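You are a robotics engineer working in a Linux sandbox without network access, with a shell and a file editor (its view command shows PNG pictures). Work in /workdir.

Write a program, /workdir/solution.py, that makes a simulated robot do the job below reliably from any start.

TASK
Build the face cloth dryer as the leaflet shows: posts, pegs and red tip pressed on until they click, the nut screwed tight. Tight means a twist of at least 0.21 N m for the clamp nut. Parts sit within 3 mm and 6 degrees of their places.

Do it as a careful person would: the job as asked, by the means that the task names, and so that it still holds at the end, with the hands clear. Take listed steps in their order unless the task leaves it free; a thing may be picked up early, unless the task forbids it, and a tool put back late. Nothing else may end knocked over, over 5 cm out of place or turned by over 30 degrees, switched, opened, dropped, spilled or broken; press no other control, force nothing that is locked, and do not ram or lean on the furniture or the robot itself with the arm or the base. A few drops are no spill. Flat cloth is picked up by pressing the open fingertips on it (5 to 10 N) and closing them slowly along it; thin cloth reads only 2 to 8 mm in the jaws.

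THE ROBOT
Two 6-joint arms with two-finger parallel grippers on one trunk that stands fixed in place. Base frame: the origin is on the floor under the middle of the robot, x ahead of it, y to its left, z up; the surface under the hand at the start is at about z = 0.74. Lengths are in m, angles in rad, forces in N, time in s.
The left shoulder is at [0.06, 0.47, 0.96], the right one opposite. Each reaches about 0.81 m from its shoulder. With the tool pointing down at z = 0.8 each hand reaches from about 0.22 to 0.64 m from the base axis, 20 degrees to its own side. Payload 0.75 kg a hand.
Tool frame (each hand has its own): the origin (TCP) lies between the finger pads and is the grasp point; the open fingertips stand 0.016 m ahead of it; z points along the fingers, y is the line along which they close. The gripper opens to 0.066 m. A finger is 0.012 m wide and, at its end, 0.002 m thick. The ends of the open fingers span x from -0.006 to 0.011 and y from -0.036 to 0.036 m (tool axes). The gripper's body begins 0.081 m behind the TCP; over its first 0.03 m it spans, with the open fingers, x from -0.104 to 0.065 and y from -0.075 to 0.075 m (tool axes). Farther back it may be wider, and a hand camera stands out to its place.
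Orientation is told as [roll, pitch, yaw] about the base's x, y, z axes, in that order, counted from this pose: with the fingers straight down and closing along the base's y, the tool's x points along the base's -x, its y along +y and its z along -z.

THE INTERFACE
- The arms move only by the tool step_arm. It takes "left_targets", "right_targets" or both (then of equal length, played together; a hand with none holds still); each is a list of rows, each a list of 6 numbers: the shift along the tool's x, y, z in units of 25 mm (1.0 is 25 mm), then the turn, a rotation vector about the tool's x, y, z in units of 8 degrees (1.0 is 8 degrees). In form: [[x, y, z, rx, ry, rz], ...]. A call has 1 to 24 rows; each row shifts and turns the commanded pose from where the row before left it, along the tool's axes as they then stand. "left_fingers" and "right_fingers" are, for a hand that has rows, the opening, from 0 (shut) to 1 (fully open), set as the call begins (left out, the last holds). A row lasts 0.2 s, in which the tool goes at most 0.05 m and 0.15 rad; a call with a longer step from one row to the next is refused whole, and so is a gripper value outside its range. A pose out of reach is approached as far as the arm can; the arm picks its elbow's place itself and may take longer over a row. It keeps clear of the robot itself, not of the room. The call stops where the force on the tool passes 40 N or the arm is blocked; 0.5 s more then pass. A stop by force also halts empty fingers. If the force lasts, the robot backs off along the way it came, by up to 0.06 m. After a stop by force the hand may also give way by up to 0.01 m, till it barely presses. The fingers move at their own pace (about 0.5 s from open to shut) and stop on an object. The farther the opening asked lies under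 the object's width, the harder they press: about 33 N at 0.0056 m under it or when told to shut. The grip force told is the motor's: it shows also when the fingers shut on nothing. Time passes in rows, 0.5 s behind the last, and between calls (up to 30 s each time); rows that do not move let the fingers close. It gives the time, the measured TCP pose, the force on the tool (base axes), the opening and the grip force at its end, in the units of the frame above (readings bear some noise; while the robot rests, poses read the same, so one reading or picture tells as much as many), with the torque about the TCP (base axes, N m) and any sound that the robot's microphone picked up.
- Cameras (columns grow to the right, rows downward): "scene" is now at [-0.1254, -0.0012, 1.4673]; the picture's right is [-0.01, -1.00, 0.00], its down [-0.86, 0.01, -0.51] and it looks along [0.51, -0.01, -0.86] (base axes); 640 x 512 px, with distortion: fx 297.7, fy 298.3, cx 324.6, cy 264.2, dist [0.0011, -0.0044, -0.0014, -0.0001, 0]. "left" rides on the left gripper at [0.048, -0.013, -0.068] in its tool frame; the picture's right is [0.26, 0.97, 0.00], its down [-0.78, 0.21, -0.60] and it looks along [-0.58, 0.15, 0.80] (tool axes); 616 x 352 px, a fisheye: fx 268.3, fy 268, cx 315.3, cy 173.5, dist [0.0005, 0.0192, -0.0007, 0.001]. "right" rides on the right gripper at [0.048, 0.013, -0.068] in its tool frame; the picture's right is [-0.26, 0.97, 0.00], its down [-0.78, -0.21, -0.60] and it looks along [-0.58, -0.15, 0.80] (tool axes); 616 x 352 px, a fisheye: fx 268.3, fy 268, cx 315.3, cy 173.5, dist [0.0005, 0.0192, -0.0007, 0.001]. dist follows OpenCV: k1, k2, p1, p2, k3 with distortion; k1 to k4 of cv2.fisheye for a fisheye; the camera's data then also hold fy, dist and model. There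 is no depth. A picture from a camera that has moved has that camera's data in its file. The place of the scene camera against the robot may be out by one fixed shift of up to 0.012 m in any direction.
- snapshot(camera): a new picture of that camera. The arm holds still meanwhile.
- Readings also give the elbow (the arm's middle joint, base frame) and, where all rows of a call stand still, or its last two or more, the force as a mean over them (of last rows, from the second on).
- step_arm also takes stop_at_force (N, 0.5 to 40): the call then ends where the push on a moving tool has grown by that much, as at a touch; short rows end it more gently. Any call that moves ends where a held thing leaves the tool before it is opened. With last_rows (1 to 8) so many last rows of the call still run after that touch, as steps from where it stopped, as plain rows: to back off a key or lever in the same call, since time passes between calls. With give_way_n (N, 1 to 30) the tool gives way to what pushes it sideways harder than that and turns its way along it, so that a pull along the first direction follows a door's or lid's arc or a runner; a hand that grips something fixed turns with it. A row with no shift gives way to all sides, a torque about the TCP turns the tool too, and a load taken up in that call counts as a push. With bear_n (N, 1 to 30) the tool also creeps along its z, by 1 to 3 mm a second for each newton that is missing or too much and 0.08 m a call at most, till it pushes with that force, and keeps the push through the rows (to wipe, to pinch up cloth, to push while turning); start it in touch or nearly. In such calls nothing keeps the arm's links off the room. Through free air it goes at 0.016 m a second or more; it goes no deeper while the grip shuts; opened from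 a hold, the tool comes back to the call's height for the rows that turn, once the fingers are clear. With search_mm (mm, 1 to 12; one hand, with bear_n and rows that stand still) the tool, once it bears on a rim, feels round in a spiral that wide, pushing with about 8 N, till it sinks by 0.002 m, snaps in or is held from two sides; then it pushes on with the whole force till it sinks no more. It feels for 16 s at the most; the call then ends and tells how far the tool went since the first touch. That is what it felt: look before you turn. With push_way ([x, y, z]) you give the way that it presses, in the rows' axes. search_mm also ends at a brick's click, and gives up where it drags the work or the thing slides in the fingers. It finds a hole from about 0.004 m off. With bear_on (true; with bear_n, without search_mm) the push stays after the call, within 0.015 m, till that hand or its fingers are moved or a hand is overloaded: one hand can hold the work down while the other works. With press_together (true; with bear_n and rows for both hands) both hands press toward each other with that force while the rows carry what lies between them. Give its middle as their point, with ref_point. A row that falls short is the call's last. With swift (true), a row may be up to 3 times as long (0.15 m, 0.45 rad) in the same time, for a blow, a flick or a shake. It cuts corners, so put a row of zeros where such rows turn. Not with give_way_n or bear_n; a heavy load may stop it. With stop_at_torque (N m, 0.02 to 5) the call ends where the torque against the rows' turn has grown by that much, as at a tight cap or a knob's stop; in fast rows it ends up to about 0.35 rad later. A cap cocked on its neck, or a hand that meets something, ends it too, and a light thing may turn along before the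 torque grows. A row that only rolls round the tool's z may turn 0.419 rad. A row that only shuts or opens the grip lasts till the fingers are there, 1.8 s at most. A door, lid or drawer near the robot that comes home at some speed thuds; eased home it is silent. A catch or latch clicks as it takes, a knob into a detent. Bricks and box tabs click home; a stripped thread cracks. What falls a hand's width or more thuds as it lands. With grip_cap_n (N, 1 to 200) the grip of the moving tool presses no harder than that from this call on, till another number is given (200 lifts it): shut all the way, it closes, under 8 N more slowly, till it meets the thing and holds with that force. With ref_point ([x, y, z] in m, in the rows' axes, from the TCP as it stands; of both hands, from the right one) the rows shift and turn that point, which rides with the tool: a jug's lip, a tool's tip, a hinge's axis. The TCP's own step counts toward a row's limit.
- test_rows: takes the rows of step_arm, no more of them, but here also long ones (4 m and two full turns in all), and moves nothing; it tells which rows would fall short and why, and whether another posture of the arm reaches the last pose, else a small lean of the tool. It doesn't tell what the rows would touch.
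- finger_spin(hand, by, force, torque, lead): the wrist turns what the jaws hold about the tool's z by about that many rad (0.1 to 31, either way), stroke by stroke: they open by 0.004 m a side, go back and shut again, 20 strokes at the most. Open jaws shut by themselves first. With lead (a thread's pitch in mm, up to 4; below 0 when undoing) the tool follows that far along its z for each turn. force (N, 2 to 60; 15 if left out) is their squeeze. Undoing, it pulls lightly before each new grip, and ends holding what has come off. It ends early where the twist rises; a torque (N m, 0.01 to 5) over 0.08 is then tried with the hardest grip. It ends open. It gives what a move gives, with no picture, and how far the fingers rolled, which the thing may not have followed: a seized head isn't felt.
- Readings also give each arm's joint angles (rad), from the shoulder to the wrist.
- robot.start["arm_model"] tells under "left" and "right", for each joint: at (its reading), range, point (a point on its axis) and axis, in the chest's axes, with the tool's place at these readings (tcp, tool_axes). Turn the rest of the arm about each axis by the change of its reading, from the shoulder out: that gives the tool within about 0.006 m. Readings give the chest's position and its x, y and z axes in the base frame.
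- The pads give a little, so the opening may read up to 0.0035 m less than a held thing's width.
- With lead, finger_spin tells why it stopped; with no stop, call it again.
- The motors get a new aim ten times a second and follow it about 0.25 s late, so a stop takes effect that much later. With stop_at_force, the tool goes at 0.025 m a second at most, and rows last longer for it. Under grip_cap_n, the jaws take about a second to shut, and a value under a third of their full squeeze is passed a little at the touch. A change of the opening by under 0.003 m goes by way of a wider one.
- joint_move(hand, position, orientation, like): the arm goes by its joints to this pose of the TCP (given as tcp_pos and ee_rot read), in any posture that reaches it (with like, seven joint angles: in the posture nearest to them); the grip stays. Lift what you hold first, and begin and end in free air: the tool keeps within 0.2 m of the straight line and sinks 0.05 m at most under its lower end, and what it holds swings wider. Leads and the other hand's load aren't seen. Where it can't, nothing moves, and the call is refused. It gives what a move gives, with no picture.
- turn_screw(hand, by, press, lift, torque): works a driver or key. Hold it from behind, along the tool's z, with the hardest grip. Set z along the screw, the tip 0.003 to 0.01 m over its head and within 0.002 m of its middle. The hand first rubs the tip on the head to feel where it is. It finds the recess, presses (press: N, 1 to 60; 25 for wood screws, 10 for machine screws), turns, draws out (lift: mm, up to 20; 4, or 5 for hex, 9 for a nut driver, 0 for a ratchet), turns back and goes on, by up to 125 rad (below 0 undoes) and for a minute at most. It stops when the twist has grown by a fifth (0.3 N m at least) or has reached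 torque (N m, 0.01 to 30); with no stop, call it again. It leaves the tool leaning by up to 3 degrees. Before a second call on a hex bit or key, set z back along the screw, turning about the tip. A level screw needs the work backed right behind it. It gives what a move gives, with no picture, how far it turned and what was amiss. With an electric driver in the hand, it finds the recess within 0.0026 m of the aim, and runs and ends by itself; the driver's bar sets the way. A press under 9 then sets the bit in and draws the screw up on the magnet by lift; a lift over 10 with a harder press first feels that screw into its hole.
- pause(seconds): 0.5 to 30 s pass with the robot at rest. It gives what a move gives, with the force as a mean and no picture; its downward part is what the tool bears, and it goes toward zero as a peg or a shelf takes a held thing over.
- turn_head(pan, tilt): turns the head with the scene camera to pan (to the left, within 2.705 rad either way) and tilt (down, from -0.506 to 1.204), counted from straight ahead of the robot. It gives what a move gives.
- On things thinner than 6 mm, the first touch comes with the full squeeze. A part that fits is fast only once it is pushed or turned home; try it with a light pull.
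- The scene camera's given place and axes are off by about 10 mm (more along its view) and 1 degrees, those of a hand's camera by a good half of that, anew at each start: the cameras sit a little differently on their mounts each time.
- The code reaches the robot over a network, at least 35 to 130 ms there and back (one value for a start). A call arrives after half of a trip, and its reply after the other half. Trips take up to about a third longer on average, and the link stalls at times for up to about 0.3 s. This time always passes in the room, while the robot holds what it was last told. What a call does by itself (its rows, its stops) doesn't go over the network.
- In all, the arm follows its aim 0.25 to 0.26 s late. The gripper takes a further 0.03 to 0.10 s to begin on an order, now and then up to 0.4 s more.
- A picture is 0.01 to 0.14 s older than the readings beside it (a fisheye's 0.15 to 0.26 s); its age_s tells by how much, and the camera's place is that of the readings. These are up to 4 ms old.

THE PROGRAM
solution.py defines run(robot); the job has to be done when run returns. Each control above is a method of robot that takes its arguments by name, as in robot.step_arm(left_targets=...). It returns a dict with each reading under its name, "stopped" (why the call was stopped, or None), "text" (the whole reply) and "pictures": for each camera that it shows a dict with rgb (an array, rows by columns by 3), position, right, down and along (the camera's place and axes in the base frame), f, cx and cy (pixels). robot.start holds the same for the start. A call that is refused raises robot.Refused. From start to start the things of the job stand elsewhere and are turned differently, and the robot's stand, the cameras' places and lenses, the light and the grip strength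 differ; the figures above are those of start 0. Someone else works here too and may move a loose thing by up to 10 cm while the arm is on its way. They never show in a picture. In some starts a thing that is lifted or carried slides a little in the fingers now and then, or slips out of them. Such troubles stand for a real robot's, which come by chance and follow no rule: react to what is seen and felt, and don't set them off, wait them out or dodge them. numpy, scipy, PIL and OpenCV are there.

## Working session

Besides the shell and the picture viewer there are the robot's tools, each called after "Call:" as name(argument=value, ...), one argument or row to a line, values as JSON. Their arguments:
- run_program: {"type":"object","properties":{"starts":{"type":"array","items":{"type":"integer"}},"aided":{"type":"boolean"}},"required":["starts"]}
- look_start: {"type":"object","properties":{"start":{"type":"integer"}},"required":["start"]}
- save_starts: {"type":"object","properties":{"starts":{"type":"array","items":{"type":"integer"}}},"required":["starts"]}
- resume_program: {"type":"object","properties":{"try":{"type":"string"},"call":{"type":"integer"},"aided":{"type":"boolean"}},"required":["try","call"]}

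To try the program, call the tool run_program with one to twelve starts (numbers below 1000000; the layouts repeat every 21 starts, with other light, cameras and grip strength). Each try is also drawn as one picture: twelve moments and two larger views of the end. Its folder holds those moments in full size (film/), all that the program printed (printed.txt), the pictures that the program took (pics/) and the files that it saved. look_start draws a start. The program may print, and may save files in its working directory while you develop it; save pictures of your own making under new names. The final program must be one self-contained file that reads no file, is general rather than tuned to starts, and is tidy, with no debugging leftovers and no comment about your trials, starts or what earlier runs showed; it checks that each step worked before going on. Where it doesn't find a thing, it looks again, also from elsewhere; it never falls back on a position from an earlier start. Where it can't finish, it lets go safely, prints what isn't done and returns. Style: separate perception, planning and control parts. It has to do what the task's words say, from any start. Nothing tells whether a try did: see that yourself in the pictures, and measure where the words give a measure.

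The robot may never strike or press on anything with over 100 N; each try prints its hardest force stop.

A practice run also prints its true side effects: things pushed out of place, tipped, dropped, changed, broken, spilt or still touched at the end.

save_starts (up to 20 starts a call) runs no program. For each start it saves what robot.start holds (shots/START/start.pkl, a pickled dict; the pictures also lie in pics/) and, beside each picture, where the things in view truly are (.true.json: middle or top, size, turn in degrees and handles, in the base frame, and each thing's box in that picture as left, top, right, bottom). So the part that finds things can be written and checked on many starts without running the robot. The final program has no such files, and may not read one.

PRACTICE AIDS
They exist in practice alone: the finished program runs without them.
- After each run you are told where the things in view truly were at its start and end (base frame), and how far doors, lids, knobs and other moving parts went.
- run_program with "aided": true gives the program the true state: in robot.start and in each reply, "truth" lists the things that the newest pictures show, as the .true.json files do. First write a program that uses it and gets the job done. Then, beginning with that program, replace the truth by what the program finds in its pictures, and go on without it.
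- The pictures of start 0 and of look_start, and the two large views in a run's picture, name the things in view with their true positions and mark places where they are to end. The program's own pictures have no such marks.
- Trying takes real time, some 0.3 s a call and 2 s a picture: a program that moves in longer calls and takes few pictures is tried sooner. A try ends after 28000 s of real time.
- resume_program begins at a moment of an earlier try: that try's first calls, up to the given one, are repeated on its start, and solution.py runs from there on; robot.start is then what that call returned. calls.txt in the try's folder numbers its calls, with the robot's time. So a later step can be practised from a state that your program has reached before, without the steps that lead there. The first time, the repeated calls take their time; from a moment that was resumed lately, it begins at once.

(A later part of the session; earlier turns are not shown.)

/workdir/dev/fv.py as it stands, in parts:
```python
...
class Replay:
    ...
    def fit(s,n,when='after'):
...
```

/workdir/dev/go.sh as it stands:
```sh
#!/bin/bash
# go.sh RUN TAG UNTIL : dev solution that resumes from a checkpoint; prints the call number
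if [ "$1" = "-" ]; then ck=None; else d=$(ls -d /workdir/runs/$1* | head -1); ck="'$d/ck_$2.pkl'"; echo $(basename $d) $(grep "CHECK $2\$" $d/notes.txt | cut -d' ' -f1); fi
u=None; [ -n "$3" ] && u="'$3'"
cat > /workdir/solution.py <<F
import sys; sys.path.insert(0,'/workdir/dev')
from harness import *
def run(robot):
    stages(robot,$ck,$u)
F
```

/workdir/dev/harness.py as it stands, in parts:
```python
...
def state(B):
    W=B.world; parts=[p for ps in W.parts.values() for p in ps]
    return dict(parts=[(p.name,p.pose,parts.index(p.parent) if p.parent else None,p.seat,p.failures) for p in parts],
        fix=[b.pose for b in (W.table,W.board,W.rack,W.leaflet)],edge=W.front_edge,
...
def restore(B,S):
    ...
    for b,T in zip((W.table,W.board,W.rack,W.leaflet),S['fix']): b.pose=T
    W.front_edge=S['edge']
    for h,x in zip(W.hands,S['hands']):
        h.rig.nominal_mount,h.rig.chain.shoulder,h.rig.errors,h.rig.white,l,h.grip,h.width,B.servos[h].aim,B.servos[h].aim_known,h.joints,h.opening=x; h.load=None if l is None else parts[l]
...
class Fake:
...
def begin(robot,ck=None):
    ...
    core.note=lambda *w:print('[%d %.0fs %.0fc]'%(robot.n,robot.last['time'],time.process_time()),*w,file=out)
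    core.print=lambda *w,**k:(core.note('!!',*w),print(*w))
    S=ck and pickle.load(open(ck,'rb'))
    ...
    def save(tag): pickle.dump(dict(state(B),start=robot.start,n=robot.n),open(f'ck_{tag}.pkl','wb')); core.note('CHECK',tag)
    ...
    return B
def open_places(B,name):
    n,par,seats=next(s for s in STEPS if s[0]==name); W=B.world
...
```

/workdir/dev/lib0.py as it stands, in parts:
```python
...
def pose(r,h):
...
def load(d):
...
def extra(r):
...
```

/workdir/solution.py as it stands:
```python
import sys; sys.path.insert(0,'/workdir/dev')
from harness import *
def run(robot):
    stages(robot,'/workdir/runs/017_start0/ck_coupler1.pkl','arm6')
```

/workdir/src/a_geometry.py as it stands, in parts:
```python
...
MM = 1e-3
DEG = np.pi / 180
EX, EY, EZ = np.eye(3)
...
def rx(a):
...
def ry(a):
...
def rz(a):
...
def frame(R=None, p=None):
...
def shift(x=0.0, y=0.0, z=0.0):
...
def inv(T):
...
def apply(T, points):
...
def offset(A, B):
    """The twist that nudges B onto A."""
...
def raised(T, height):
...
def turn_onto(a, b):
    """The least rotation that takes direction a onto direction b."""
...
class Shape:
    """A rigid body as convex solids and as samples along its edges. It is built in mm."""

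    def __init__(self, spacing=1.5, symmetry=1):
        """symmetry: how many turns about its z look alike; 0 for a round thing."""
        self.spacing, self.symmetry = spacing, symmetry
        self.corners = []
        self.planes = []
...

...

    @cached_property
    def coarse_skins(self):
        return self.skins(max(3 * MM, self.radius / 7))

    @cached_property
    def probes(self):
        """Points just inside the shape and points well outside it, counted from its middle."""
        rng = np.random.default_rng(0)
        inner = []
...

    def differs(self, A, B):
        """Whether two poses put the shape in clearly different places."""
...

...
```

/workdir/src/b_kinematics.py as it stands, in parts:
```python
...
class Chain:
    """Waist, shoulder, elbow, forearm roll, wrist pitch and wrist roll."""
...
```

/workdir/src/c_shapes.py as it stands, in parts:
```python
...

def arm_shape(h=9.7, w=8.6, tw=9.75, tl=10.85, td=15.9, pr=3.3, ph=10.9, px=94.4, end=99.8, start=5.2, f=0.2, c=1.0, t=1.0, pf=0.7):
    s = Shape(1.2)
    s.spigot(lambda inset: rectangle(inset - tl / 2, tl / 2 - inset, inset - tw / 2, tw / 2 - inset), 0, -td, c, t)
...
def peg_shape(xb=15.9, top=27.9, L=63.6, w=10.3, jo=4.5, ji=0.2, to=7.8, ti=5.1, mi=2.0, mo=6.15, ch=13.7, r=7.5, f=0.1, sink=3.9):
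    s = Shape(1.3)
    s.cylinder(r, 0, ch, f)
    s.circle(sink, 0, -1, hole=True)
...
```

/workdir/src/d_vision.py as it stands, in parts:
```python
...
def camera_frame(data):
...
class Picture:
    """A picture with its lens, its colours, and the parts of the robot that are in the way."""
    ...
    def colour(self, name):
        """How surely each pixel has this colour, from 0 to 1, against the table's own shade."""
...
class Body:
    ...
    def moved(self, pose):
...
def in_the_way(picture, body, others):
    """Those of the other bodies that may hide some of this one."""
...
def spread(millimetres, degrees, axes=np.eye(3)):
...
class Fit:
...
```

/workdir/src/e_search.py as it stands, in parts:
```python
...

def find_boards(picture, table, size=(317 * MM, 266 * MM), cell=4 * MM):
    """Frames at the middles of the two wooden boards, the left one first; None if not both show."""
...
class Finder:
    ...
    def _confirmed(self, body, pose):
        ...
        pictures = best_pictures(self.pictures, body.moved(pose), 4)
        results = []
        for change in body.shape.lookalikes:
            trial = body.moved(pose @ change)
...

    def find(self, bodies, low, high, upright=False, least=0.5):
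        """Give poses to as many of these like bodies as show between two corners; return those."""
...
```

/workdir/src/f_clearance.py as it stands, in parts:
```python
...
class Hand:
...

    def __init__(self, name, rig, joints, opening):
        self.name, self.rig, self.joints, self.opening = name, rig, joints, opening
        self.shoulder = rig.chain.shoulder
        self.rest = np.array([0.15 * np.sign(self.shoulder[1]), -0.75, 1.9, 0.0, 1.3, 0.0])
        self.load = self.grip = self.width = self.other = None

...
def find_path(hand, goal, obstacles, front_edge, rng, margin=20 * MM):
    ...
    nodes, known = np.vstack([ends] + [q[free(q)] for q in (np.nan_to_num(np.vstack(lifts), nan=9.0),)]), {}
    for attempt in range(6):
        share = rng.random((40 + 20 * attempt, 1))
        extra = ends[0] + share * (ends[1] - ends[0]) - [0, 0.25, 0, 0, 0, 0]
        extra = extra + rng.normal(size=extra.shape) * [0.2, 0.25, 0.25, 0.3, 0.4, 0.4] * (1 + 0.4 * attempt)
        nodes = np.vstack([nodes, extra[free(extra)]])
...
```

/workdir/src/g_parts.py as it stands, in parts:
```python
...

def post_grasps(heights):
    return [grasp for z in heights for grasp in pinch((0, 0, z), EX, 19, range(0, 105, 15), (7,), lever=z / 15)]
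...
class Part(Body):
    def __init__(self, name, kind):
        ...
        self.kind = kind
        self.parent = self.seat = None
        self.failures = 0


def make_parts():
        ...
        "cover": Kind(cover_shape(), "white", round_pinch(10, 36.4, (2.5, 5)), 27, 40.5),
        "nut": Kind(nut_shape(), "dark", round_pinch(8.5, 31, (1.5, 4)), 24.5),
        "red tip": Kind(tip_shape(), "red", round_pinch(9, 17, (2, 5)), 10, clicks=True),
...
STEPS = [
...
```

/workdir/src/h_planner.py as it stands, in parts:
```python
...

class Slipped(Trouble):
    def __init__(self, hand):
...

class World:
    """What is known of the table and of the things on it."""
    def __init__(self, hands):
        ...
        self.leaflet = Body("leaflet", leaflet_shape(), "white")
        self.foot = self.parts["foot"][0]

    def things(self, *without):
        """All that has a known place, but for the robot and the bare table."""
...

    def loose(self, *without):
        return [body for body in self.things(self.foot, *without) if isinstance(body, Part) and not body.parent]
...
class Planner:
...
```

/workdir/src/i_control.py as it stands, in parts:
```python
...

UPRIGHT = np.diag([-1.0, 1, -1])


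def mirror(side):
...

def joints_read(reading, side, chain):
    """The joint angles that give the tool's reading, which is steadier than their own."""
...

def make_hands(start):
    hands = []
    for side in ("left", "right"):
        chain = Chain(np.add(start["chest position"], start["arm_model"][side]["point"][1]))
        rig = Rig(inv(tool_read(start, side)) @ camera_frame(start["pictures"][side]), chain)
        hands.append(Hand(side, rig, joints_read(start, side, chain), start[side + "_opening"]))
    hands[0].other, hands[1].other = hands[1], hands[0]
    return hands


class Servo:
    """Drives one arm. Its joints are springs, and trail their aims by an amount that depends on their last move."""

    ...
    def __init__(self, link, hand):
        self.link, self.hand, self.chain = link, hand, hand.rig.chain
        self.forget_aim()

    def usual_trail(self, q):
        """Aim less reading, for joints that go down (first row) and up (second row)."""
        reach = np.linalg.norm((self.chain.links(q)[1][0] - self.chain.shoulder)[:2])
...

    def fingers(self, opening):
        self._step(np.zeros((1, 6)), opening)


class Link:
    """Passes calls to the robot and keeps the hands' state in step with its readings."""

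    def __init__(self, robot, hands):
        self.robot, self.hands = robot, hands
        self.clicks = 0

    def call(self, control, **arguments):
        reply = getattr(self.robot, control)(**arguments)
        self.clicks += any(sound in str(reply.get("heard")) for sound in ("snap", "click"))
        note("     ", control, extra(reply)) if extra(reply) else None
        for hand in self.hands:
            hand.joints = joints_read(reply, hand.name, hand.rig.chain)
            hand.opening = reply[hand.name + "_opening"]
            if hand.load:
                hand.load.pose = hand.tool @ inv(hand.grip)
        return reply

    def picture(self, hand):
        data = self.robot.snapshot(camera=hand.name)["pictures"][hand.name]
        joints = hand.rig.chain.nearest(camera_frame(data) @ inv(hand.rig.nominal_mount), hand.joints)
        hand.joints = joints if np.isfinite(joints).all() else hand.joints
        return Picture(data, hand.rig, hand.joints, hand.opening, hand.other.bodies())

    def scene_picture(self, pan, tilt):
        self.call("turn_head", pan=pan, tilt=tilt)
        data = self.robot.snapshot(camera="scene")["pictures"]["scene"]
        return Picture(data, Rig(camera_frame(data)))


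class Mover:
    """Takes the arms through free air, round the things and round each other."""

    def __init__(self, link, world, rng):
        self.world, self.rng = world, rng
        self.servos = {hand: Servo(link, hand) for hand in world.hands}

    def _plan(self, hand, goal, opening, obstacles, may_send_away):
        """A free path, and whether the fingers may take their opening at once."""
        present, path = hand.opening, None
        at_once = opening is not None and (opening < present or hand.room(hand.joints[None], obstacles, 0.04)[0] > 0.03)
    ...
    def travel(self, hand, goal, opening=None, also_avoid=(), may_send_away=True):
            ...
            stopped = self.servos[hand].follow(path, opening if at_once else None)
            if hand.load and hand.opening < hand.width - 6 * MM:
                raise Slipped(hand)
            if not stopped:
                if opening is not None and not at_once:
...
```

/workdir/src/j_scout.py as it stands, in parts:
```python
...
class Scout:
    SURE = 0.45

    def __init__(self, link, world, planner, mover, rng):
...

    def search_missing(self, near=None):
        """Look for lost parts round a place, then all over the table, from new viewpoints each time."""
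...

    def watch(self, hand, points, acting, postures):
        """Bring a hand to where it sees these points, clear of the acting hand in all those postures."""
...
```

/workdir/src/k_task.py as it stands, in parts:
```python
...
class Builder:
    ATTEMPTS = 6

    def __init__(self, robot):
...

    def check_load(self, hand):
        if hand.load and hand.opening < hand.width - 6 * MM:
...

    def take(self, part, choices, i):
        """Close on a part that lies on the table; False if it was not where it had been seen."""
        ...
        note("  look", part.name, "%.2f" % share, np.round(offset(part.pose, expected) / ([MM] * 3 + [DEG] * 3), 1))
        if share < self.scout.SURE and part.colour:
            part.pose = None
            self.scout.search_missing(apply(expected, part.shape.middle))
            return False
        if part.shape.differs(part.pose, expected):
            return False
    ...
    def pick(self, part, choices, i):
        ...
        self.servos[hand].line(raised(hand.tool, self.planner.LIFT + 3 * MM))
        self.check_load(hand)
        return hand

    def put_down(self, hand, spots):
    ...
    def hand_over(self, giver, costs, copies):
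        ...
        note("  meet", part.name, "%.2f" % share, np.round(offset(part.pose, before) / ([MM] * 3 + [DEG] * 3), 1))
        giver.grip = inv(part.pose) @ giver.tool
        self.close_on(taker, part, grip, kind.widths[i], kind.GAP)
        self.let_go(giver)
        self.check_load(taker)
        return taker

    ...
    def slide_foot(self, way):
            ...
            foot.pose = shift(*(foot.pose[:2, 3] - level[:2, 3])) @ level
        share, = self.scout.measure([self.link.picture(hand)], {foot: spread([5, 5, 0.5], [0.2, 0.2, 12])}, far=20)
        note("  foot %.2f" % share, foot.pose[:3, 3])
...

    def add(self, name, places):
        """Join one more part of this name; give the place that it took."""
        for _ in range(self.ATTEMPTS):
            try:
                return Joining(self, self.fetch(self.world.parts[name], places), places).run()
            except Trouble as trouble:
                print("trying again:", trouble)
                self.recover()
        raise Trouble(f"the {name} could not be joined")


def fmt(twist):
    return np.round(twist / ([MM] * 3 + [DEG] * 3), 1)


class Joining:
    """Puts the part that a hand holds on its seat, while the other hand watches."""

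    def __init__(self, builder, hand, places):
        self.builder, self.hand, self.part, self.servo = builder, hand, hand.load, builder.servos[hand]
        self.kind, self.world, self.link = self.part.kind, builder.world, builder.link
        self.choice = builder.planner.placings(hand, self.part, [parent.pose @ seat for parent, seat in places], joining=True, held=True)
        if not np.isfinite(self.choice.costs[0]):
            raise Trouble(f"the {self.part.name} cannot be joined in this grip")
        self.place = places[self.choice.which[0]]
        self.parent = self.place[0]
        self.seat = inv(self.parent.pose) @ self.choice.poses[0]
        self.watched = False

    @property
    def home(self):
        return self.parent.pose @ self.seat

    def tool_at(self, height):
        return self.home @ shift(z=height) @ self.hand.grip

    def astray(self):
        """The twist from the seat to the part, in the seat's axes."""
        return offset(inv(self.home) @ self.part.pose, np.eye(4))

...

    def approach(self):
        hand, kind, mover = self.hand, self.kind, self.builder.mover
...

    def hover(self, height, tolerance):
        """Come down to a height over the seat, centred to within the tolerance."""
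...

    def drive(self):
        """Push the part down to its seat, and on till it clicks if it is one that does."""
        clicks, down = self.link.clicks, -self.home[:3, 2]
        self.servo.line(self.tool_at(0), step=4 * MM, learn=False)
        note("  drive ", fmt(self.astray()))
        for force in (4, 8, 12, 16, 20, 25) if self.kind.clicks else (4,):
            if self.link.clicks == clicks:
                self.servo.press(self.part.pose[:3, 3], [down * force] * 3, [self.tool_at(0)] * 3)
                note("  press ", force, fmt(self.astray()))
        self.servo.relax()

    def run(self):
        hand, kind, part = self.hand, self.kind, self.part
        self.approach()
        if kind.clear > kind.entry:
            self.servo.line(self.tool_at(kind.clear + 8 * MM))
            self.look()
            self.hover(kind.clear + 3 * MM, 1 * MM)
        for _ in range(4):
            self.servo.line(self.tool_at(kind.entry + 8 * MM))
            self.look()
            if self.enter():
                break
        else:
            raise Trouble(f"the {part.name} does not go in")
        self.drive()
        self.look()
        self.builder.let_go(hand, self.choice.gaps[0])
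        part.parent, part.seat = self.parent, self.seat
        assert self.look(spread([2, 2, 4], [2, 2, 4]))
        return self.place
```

View /workdir/v/a.png

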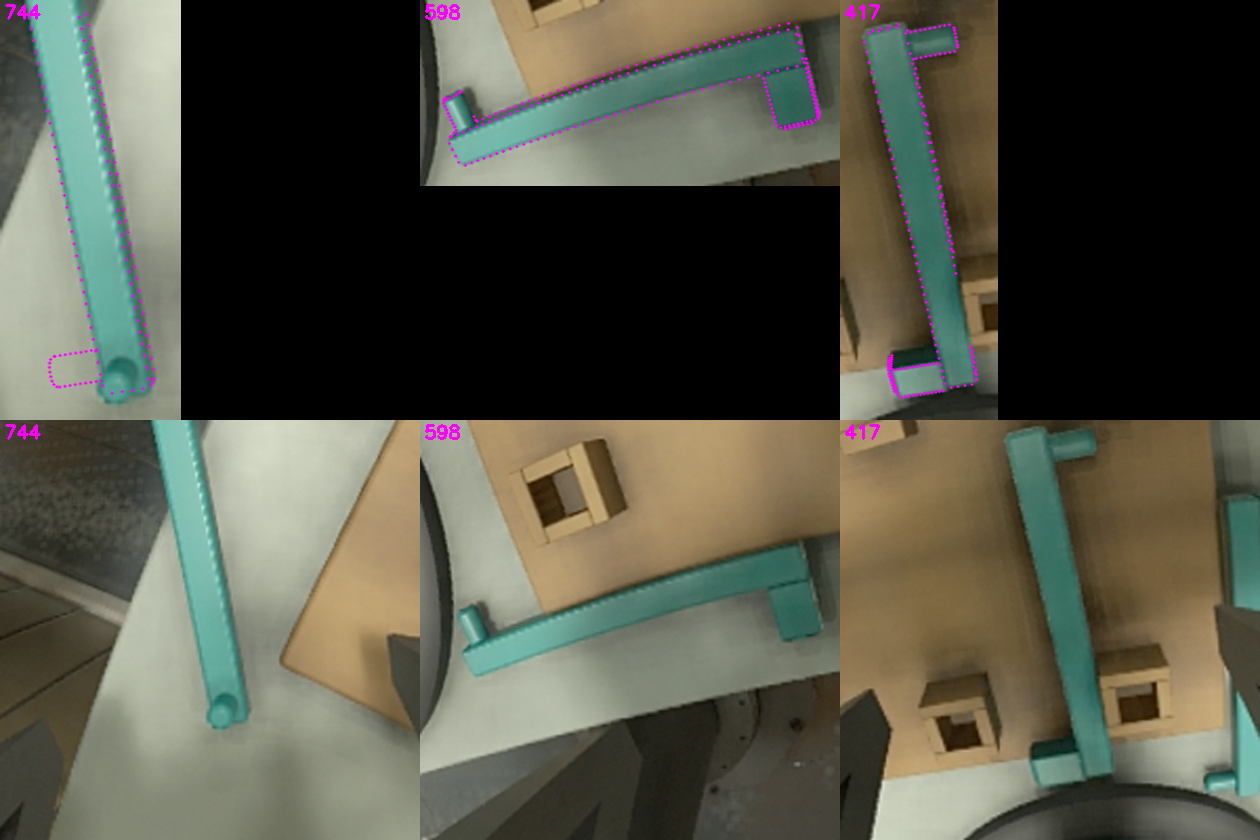

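```bash
cd /workdir; python - <<'E'
def sub(p,*pairs):
    s=open(p).read()
    for a,b in pairs:
        if isinstance(a,tuple): i=s.index(a[0]); a=s[i:s.index(a[1],i)] if a[1] else s[i:]
        assert s.count(a)==1,(p,a[:60],s.count(a)); s=s.replace(a,b)
    open(p,'w').write(s)
import inspect
open('dev/ed.py','w').write('''def sub(p,*pairs):
    p='/workdir/src/'+p if '/' not in p else p
    s=open(p).read()
    for a,b in pairs:
        if isinstance(a,tuple): i=s.index(a[0]); a=s[i:s.index(a[1],i)] if a[1] else s[i:]
        assert s.count(a)==1,(p,a[:60],s.count(a)); s=s.replace(a,b)
    open(p,'w').write(s)
''')
sub('src/a_geometry.py',
('''    def __init__(self, spacing=1.5, symmetry=1):
        """symmetry: how many turns about its z look alike; 0 for a round thing."""
        self.spacing, self.symmetry = spacing, symmetry
''','''    def __init__(self, spacing=1.5, symmetry=1, spine=None):
        """symmetry: how many turns about its z look alike, 0 if round. spine: a frame along its main bar."""
        self.spacing, self.symmetry, self.spine = spacing, symmetry, spine
'''),
(('    @cached_property\n    def lookalikes','    def differs'),'''    @cached_property
    def lookalikes(self):
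        """Changes of pose, none at first, that leave most of its outline where it is."""
        if self.spine is not None:
            return [self.spine @ frame(rz(k * np.pi / 4) @ rx(flip)) @ inv(self.spine) for flip in (0, np.pi) for k in range(8)]
        return [frame(rz(k * np.pi / 9)) for k in range(3 if self.symmetry == 6 else 1)]

'''))
sub('src/c_shapes.py',
('''pf=0.7):
    s = Shape(1.2)''','''pf=0.7):
    s = Shape(1.2, spine=frame(ry(np.pi / 2), np.array([end - start, 0, h]) / 2 * MM))'''),
('''    s = Shape(1.3)
''','''    s = Shape(1.3, spine=shift(xb * MM, 0, (top - L / 2) * MM))
'''))
sub('src/e_search.py',
(('        results = []\n','    def find(self'),'''        trial = body.moved(pose)
        Fit(pictures, {trial: spread(4, 8)}, self.known, steady=True).run((5, 3), (2.5, 2, 1.5, 1.2))
        reconsider(pictures, trial, self.known)
        share, count = support(pictures, trial, self.known)
        return share * min(1, count / 40), trial.pose

'''),
('''def find_boards(''','''def reconsider(pictures, body, others):
    """Give the body that one of its lookalike poses which explains the pictures best."""
    trials = [body.moved(body.pose @ change) for change in body.shape.lookalikes]
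    others = [other for other in others if other is not body]
    gains = []
    for picture in pictures if body.shape.spine is not None else ():
        near = [other for other in others if other.colour != "wood" and np.linalg.norm(other.middle - body.middle) < 0.25]
        shows = picture.colour(body.colour)
        gain = shows * ~covered(picture, [other for other in near if other.colour == body.colour], 0)
        gain = gain - (1 - shows) * ~covered(picture, [other for other in in_the_way(picture, body, near) if not behind(picture, other, body)])
        gains.append((picture, gain * picture.clear))

    def coverage(candidates):
        totals = np.array([sum(gain[covered(picture, [trial], 0)].sum() for picture, gain in gains) for trial in candidates])
        return totals / max(totals.max(), 1)

    best = trials[:1] + [trials[1 + i] for i in np.argsort(-coverage(trials)[1:])[:3]]
    for trial in best[1:]:
        Fit(pictures, {trial: spread(3, 8)}, others, steady=True).run((), (3, 2, 1.5, 1.2))
    merits = coverage(best) + [support(pictures, trial, others)[0] for trial in best]
    merits[0] += 0.03
    body.pose = best[merits.argmax()].pose


def behind(picture, body, other):
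    eye = picture.pose[:3, 3]
    return np.linalg.norm(body.middle - eye) > np.linalg.norm(other.middle - eye) + body.shape.radius


def find_boards('''))
sub('src/i_control.py',
(('def joints_read','class Servo'),'''def make_hands(start):
    hands = []
    for side, sign in (("left", -1), ("right", 1)):
        chain = Chain(np.add(start["chest position"], start["arm_model"][side]["point"][1]))
        mount = inv(tool_read(start, side)) @ camera_frame(start["pictures"][side])
        mount[:3, 3] = CAMERA_PLACE * [1, sign, 1]
        hands.append(Hand(side, Rig(mount, chain)))
    hands[0].other, hands[1].other = hands[1], hands[0]
    return hands


'''),
('UPRIGHT = np.diag([-1.0, 1, -1])\n','UPRIGHT = np.diag([-1.0, 1, -1])\nCAMERA_PLACE = np.array([47.55, 12.6, -67.8]) * MM\n'),
(('class Link:','    def scene_picture'),'''class Link:
    """Passes calls to the robot and keeps the hands' state in step with its readings.

    The tool's reading is steadier than those of the joints, but has a constant bias, which the
    camera's place that comes with a picture is free of.
    """

    def __init__(self, robot, hands):
        self.robot, self.hands, self.reading = robot, hands, robot.start
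        self.clicks = 0
        self.biases = {hand: [] for hand in hands}
        for hand in hands:
            self._learn_bias(hand, robot.start["pictures"][hand.name])

    def _update(self, hand, tool):
        angles = np.delete(self.reading[hand.name + "_joint angles"], 2) * mirror(hand.name)
        exact = hand.rig.chain.nearest(tool, angles)
        hand.joints = exact if np.isfinite(exact).all() else angles
        hand.opening = self.reading[hand.name + "_opening"]
        if hand.load:
            hand.load.pose = hand.tool @ inv(hand.grip)

    def _learn_bias(self, hand, data):
        tool = camera_frame(data) @ inv(hand.rig.nominal_mount)
        self.biases[hand].append((tool_read(self.reading, hand.name) - tool)[:3, 3])
        self._update(hand, tool)

    def call(self, control, **arguments):
        self.reading = reply = getattr(self.robot, control)(**arguments)
        self.clicks += any(sound in str(reply.get("heard")) for sound in ("snap", "click"))
        note("     ", control, extra(reply)) if extra(reply) else None
        for hand in self.hands:
            self._update(hand, shift(*-np.median(self.biases[hand], 0)) @ tool_read(reply, hand.name))
        return reply

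    def check_loads(self):
        for hand in self.hands:
            if hand.load and hand.opening < hand.width - 6 * MM:
                part, hand.load = hand.load, None
                part.lose()
                raise Trouble(f"the {part.name} slipped out of the {hand.name} hand")

    def picture(self, hand):
        data = self.robot.snapshot(camera=hand.name)["pictures"][hand.name]
        self._learn_bias(hand, data)
        return Picture(data, hand.rig, hand.joints, hand.opening, hand.other.bodies())

'''),
('''            self.forget_aim()
        return self.aim_known
''','''            self.forget_aim()
        self.link.check_loads()
        return self.aim_known
'''),
('''            self.forget_aim()
        return stopped
''','''            self.forget_aim()
        self.link.check_loads()
        return stopped
'''),
('''            if hand.load and hand.opening < hand.width - 6 * MM:
                raise Slipped(hand)
''',''),
('''    def fingers(self, opening):
        self._step(np.zeros((1, 6)), opening)
''','''    def fingers(self, opening):
        self._step(np.zeros((1, 6)), opening)

    def spin(self, **arguments):
        """Turn what the fingers hold, stroke by stroke; give the robot's report."""
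        reply = self.link.call("finger_spin", hand=self.hand.name, **arguments)
        self.forget_aim()
        self._jump(self.aim)
        return reply["text"]
'''))
sub('src/f_clearance.py',
('''    def __init__(self, name, rig, joints, opening):
        self.name, self.rig, self.joints, self.opening = name, rig, joints, opening
''','''    def __init__(self, name, rig):
        self.name, self.rig = name, rig
'''),
("self.load = self.grip = self.width = self.other = None","self.joints = self.opening = self.load = self.grip = self.width = self.other = None"),
("for attempt in range(6):","for attempt in range(10):"),
("share = rng.random((40 + 20 * attempt, 1))","share = rng.random((min(40 + 20 * attempt, 140), 1))"),
("(1 + 0.4 * attempt)","(1 + 0.4 * (attempt % 5))"))
sub('src/h_planner.py',(('class Slipped','class World'),''))
sub('src/g_parts.py',
('''        self.parent = self.seat = None
        self.failures = 0
''','''        self.parent = self.seat = self.last_seen = None
        self.failures = self.doubts = 0

    def lose(self):
        self.last_seen, self.pose, self.parent = self.middle, None, None
'''),
('''def post_grasps''','''def nut_grasps():
    """Only grips along the wrist's axis can turn it."""
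    aslant = [(*grasp[:3], np.inf) for grasp in round_pinch(8.5, 31, (1.5, 4))]
    return aslant + [(pose @ shift(FINGERTIP[0]), *rest) for pose, *rest in pinch((0, 0, 8.5), EY, 31, (0,), (4,))]


def post_grasps'''),
('round_pinch(8.5, 31, (1.5, 4)), 24.5','nut_grasps(), 24.5'))
sub('src/j_scout.py',
(('    def search_missing','    def watch'),'''    def search_missing(self):
        """Look for lost parts round where they were last seen, then all over the table, from new viewpoints each time."""
        low, high = self._corners()
        stretches = [(np.maximum(low, part.last_seen[:2] - 0.14), np.minimum(high, part.last_seen[:2] + 0.14), 5)
                     for part in self.missing() if part.last_seen is not None]
        for low, high, count in stretches + [(low, high, 12)] * 2:
            if self.missing() and (high > low).all():
                note(" search", [part.name for part in self.missing()], low, high)
                self._find(self._tour(low, high, count), low, high)

    def measure(self, pictures, doubts, anchor=0):
        """Fit bodies to the pictures, exactly so in one picture's frame; tell how well each is confirmed."""
        world = self.world
        Fit(pictures, doubts, world.things(*doubts), anchor=pictures[anchor], jitter=7).lock_on(self.rng).run((), (1.5, 1.2, 1.2))
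        for body in doubts:
            if body.shape.spine is not None and not body.parent:
                reconsider(pictures, body, world.things())
        return [support(pictures, body, world.things(body))[0] for body in doubts]

'''),
("    SURE = 0.45\n","    SURE, PLAIN = 0.45, 0.62\n"))
sub('src/k_task.py',
("    ATTEMPTS = 6\n","    PATIENCE = 12\n"),
(('    def check_load','    def take('),''),
('''        if share < self.scout.SURE and part.colour:
            part.pose = None
            self.scout.search_missing(apply(expected, part.shape.middle))
            return False
''','''        if share < self.scout.PLAIN - 0.08 * part.doubts and part.colour:
            part.pose, part.doubts = expected, part.doubts + 1
            part.lose()
            raise Trouble(f"the {part.name} is not where it was seen")
'''),
('''        self.check_load(hand)
        return hand
''','''        return hand
'''),
('''        giver.grip = inv(part.pose) @ giver.tool
''','''        giver.grip = inv(part.pose) @ giver.tool
        if part.shape.differs(part.pose, before) and np.linalg.norm(offset(part.pose, before)[3:]) > 0.4:
            return giver
'''),
("        self.check_load(taker)\n",""),
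(", far=20)",")"),
(('    def add(self','def fmt'),'''    def add(self, name, places):
        """Join one more part of this name at one of the places."""
        hand = self.fetch(self.world.parts[name], places)
        (Screwing if name == "nut" else Joining)(self, hand, places).run()

    # ---- the whole job

    def next_step(self):
        """Do the next thing that the leaflet asks for; False if there is none."""
        world = self.world
        if not world.surveyed:
            self.scout.survey()
            world.surveyed = True
        elif not world.foot_placed:
            self.place_foot()
            world.foot_placed = True
        elif world.open_steps():
            self.add(*world.open_steps()[0])
        else:
            return False
        return True

    def build(self):
        troubles = 0
        while troubles < self.PATIENCE:
            try:
                if troubles:
                    self.scout.search_missing()
                if not self.next_step():
                    break
                troubles = 0
            except Trouble as trouble:
                print("trying again:", trouble)
                troubles += 1
        for hand in self.world.hands:
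            self.mover.rest(hand)


'''),
(('    def approach(self):','    def hover'),'''    def confirm(self):
        """Look, and once more with wider doubts if that does not do."""
        before = self.part.pose, self.parent.pose
        if not self.look():
            self.part.pose, self.parent.pose = before
            if not self.look(9 * held_doubt(self.hand)):
                self.parent.pose = before[1]
                raise Trouble(f"the {self.part.name} and the {self.parent.name} are not seen as expected")
        if np.linalg.norm(self.astray()[3:]) > 25 * DEG:
            raise Trouble(f"the {self.part.name} has turned in the fingers")

    def sweep(self):
        """The postures that the arm takes at work, with the first at the joint's mouth and the last well over it."""
        return [self.hand.nearest(T, self.choice.postures[0]) for T in
                (self.tool_at(self.kind.entry), self.tool_at(0), self.tool_at(0) @ shift(z=-Planner.BACK),
                 self.tool_at(self.kind.clear + 20 * MM))]

    def approach(self):
        hand, mover, postures = self.hand, self.builder.mover, self.sweep()
        mover.make_room(hand, postures)
        mover.travel(hand, postures[-1])
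        points = apply(self.home, grid([-0.006, -0.006, 0.004], [0.006, 0.006, self.kind.entry + 0.016], 0.012).reshape(-1, 3))
        self.watched = self.builder.scout.watch(hand.other, points, hand, postures)
        self.confirm()

'''),
(('    def drive(self):',None),'''    def drive(self):
        """Push the part down to its seat, and on till it clicks if it is one that does."""
        down = -self.home[:3, 2]
        self.servo.line(self.tool_at(0), step=4 * MM, learn=False)
        note("  drive ", fmt(self.astray()))
        for force in (5, 9, 13, 18, 24) if self.kind.clicks else (4, 8):
            self.servo.press(self.part.pose[:3, 3], [down * force] * 3, [self.tool_at(0)] * 3)
            note("  press ", force, fmt(self.astray()))
            if self.astray()[2] < 2 * MM and (self.link.clicks > self.clicks or not self.kind.clicks):
                break
        self.servo.relax()

    def insert(self):
        kind = self.kind
        try:
            if kind.clear > kind.entry:
                self.servo.line(self.tool_at(kind.clear + 8 * MM))
                self.confirm()
                self.hover(kind.clear + 3 * MM, 1 * MM)
            for _ in range(4):
                self.servo.line(self.tool_at(kind.entry + 8 * MM))
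                self.confirm()
                if self.enter():
                    return
            raise Trouble(f"the {self.part.name} does not go in")
        except Trouble:
            if self.hand.load:
                self.servo.line(raised(self.hand.tool, kind.clear + 20 * MM - self.astray()[2]))
            raise

    def run(self):
        part = self.part
        self.approach()
        self.insert()
        self.drive()
        self.builder.let_go(self.hand, self.choice.gaps[0])
        part.parent, part.seat = self.parent, self.seat
        seen = self.look(spread([2, 2, 4], [2, 2, 4]))
        note("  RESULT", part.name, seen, "clicks", self.link.clicks - self.clicks, fmt(self.astray()))
        if not seen:
            part.lose()
            raise Trouble(f"the {part.name} is not on its seat")
        if self.astray()[2] > 4 * MM:
            part.parent = None
            raise Trouble(f"the {part.name} is not down on its seat")


class Screwing(Joining):
    """Sets the nut on its thread and turns it tight."""

    PITCH, TORQUE = 1.25, 0.3

    def sweep(self):
        postures = super().sweep()
        return postures[:1] + [q + [0, 0, 0, 0, 0, roll] for q in postures[:2] for roll in np.arange(1, 8) * np.pi / 4] + postures[1:]

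    def enter(self):
        super().enter()
        self.look()
        return np.linalg.norm(self.astray()[:2]) < 1.3 * MM and self.astray()[2] < self.kind.entry + 1 * MM

    def drive(self):
        hand, part, servo = self.hand, self.part, self.servo
        for _ in range(6):
            height = self.astray()[2]
            servo.press(part.pose[:3, 3], [-4 * self.home[:3, 2]] * 3, [self.tool_at(height)] * 3)
            note("  press ", fmt(self.astray()))
            if self.astray()[2] > height - 1.5 * MM:
                break
        servo.relax()
        hand.load = None
        for by in (6.3, 12.6, 25, 25, 25, 25, 25, 25):
            height = self.astray()[2]
            report = servo.spin(by=by, lead=self.PITCH, torque=self.TORQUE)
            note("  SPIN", by, report[report.index("head pan"):].split("\\n", 1)[1:], report.split("\\n")[0])
            part.pose = self.home @ shift(z=max(0, height - by / 6.28 * self.PITCH * MM))
            self.look(spread([1, 1, 5], [1.5, 1.5, 1]))
            if self.astray()[2] > height - 0.5 * MM and height < 3 * MM:
                break
            upright = turn_onto(hand.tool[:3, 2], -self.home[:3, 2]) @ hand.tool[:3, :3]
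            goal = frame(upright, apply(self.home, EZ * (self.astray()[2] + 21 * MM)))
            note("  recentre", fmt(offset(goal, hand.tool)))
            servo.settle(goal, np.array([1, 1, 1.5]) * MM, 4, EZ * FINGERTIP[2])
'''),
('''        self.watched = False
''','''        self.watched, self.clicks = False, self.link.clicks
'''))
sub('src/h_planner.py',
('''        self.foot = self.parts["foot"][0]
''','''        self.foot = self.parts["foot"][0]
        self.surveyed = self.foot_placed = False
'''),
('''    def loose(self''','''    def open_steps(self):
        """The leaflet's steps that are not done: the part's name, and the free places for it."""
        steps = []
        for name, under, seats in STEPS:
            places = [(parent, seat) for parent in self.parts[under] for seat in seats if not any(
                part.parent is parent and np.allclose(part.seat[:3, 3], seat[:3, 3], atol=MM) for part in self.parts[name])]
            steps += [(name, places)] if places else []
        return steps

    def loose(self'''))
sub('dev/harness.py',
("p.seat,p.failures) for p in parts],","p.seat,p.failures) for p in parts],flags=(W.surveyed,W.foot_placed),bias=[list(B.link.biases[h]) for h in W.hands],"),
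("    W.front_edge=S['edge']\n","    W.front_edge=S['edge']; W.surveyed,W.foot_placed=S.get('flags',(True,True))\n    for h,b in zip(W.hands,S.get('bias',[])): B.link.biases[h]=list(b)\n"),
(('def open_places',None),'''class Halt(Exception): pass
def stages(robot,ck=None,until=None,limit=3000,skip=()):
    """run the job from a checkpoint, saving one after each step"""
    B=begin(robot,ck); W=B.world; step=B.next_step; core.STEPS[:]=[s for s in STEPS if s[0] not in skip]
    def next_step():
        if B.link.reading['time']>limit: raise Halt('time')
        name='survey' if not W.surveyed else 'foot' if not W.foot_placed else W.open_steps()[0][0] if W.open_steps() else None
        try: r=step()
        except Trouble: B.save('trouble%d'%B.link.robot.n); raise
        if name:
            tag=name.replace(' ','')+(str(sum(p.parent is not None for p in W.parts[name])) if name not in ('survey','foot') else ''); B.save(tag)
            if tag==until: raise Halt('until')
        return r
    B.next_step=next_step
    try: B.build()
    except Halt as e: core.note('HALT',e)
    except Exception: core.note(traceback.format_exc()); print(traceback.format_exc()[-200:])
    print('open:',[(n,len(p)) for n,p in W.open_steps()][:2])
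    return B
'''),
("core.print=lambda *w,**k:(core.note('!!',*w),print(*w))","core.print=lambda *w,**k:core.note('!!',*w)"))
E
cd dev; cat > t42.py <<'E'
from fv import *
R=Replay('019')
for n in (343,386,417,598,744,433,447,565,617,630,761,776,784,801,817,359,463,646):
    f,pics,bodies=R.fit(n); b=bodies[0]; T=b.pose; t=time.time(); reconsider(pics,b,R.B.world.things())
    print(n,np.round(f['r'][0],2),'%.2f'%support(pics,b,R.B.world.things(b))[0],fmt(offset(inv(T)@b.pose,np.eye(4))),'%.2fs'%(time.time()-t))
E
python t42.py
```

```text
343 0.82 0.82 [0. 0. 0. 0. 0. 0.] 0.05s
386 0.83 0.83 [0. 0. 0. 0. 0. 0.] 0.08s
417 0.79 0.79 [0. 0. 0. 0. 0. 0.] 0.05s
598 0.71 0.71 [0. 0. 0. 0. 0. 0.] 0.07s
744 0.59 0.79 [  0.    1.6   3.9 -89.1   1.2  -1.1] 0.05s
433 0.71 0.71 [0. 0. 0. 0. 0. 0.] 0.09s
447 0.61 0.61 [0. 0. 0. 0. 0. 0.] 0.07s
565 0.61 0.61 [0. 0. 0. 0. 0. 0.] 0.07s
617 0.79 0.79 [0. 0. 0. 0. 0. 0.] 0.09s
630 0.54 0.54 [0. 0. 0. 0. 0. 0.] 0.08s
761 0.53 0.67 [ -1.6  -4.6   4.3 -88.7  -0.    0.3] 0.07s
776 0.56 0.56 [0. 0. 0. 0. 0. 0.] 0.07s
784 0.56 0.61 [ 94.1   0.1   4.6 -15.8  -0.9 179.2] 0.08s
801 0.48 0.65 [ 92.5  -0.7  11.5   1.  176.1   3.3] 0.07s
817 0.59 0.59 [0. 0. 0. 0. 0. 0.] 0.08s
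359 0.8 0.80 [0. 0. 0. 0. 0. 0.] 0.09s
463 0.76 0.76 [0. 0. 0. 0. 0. 0.] 0.10s
646 0.71 0.71 [0. 0. 0. 0. 0. 0.] 0.09s
```

```bash
cd /workdir; dev/go.sh - ; sed -i 's/limit=3000/limit=2300/' dev/harness.py; cd dev; python -c "
from harness import *
B=Builder(Fake(pickle.load(open('/workdir/shots/1/start.pkl','rb')))); print([h.joints for h in B.world.hands], len(B.world.parts['nut'][0].kind.grips), B.world.open_steps()[0][0])"
```

```text
[array([-0.91 ,  0.312,  1.357,  0.   ,  1.487, -0.907]), array([ 0.904,  0.277,  1.398, -0.   ,  1.482,  0.899])] 30 dish
```

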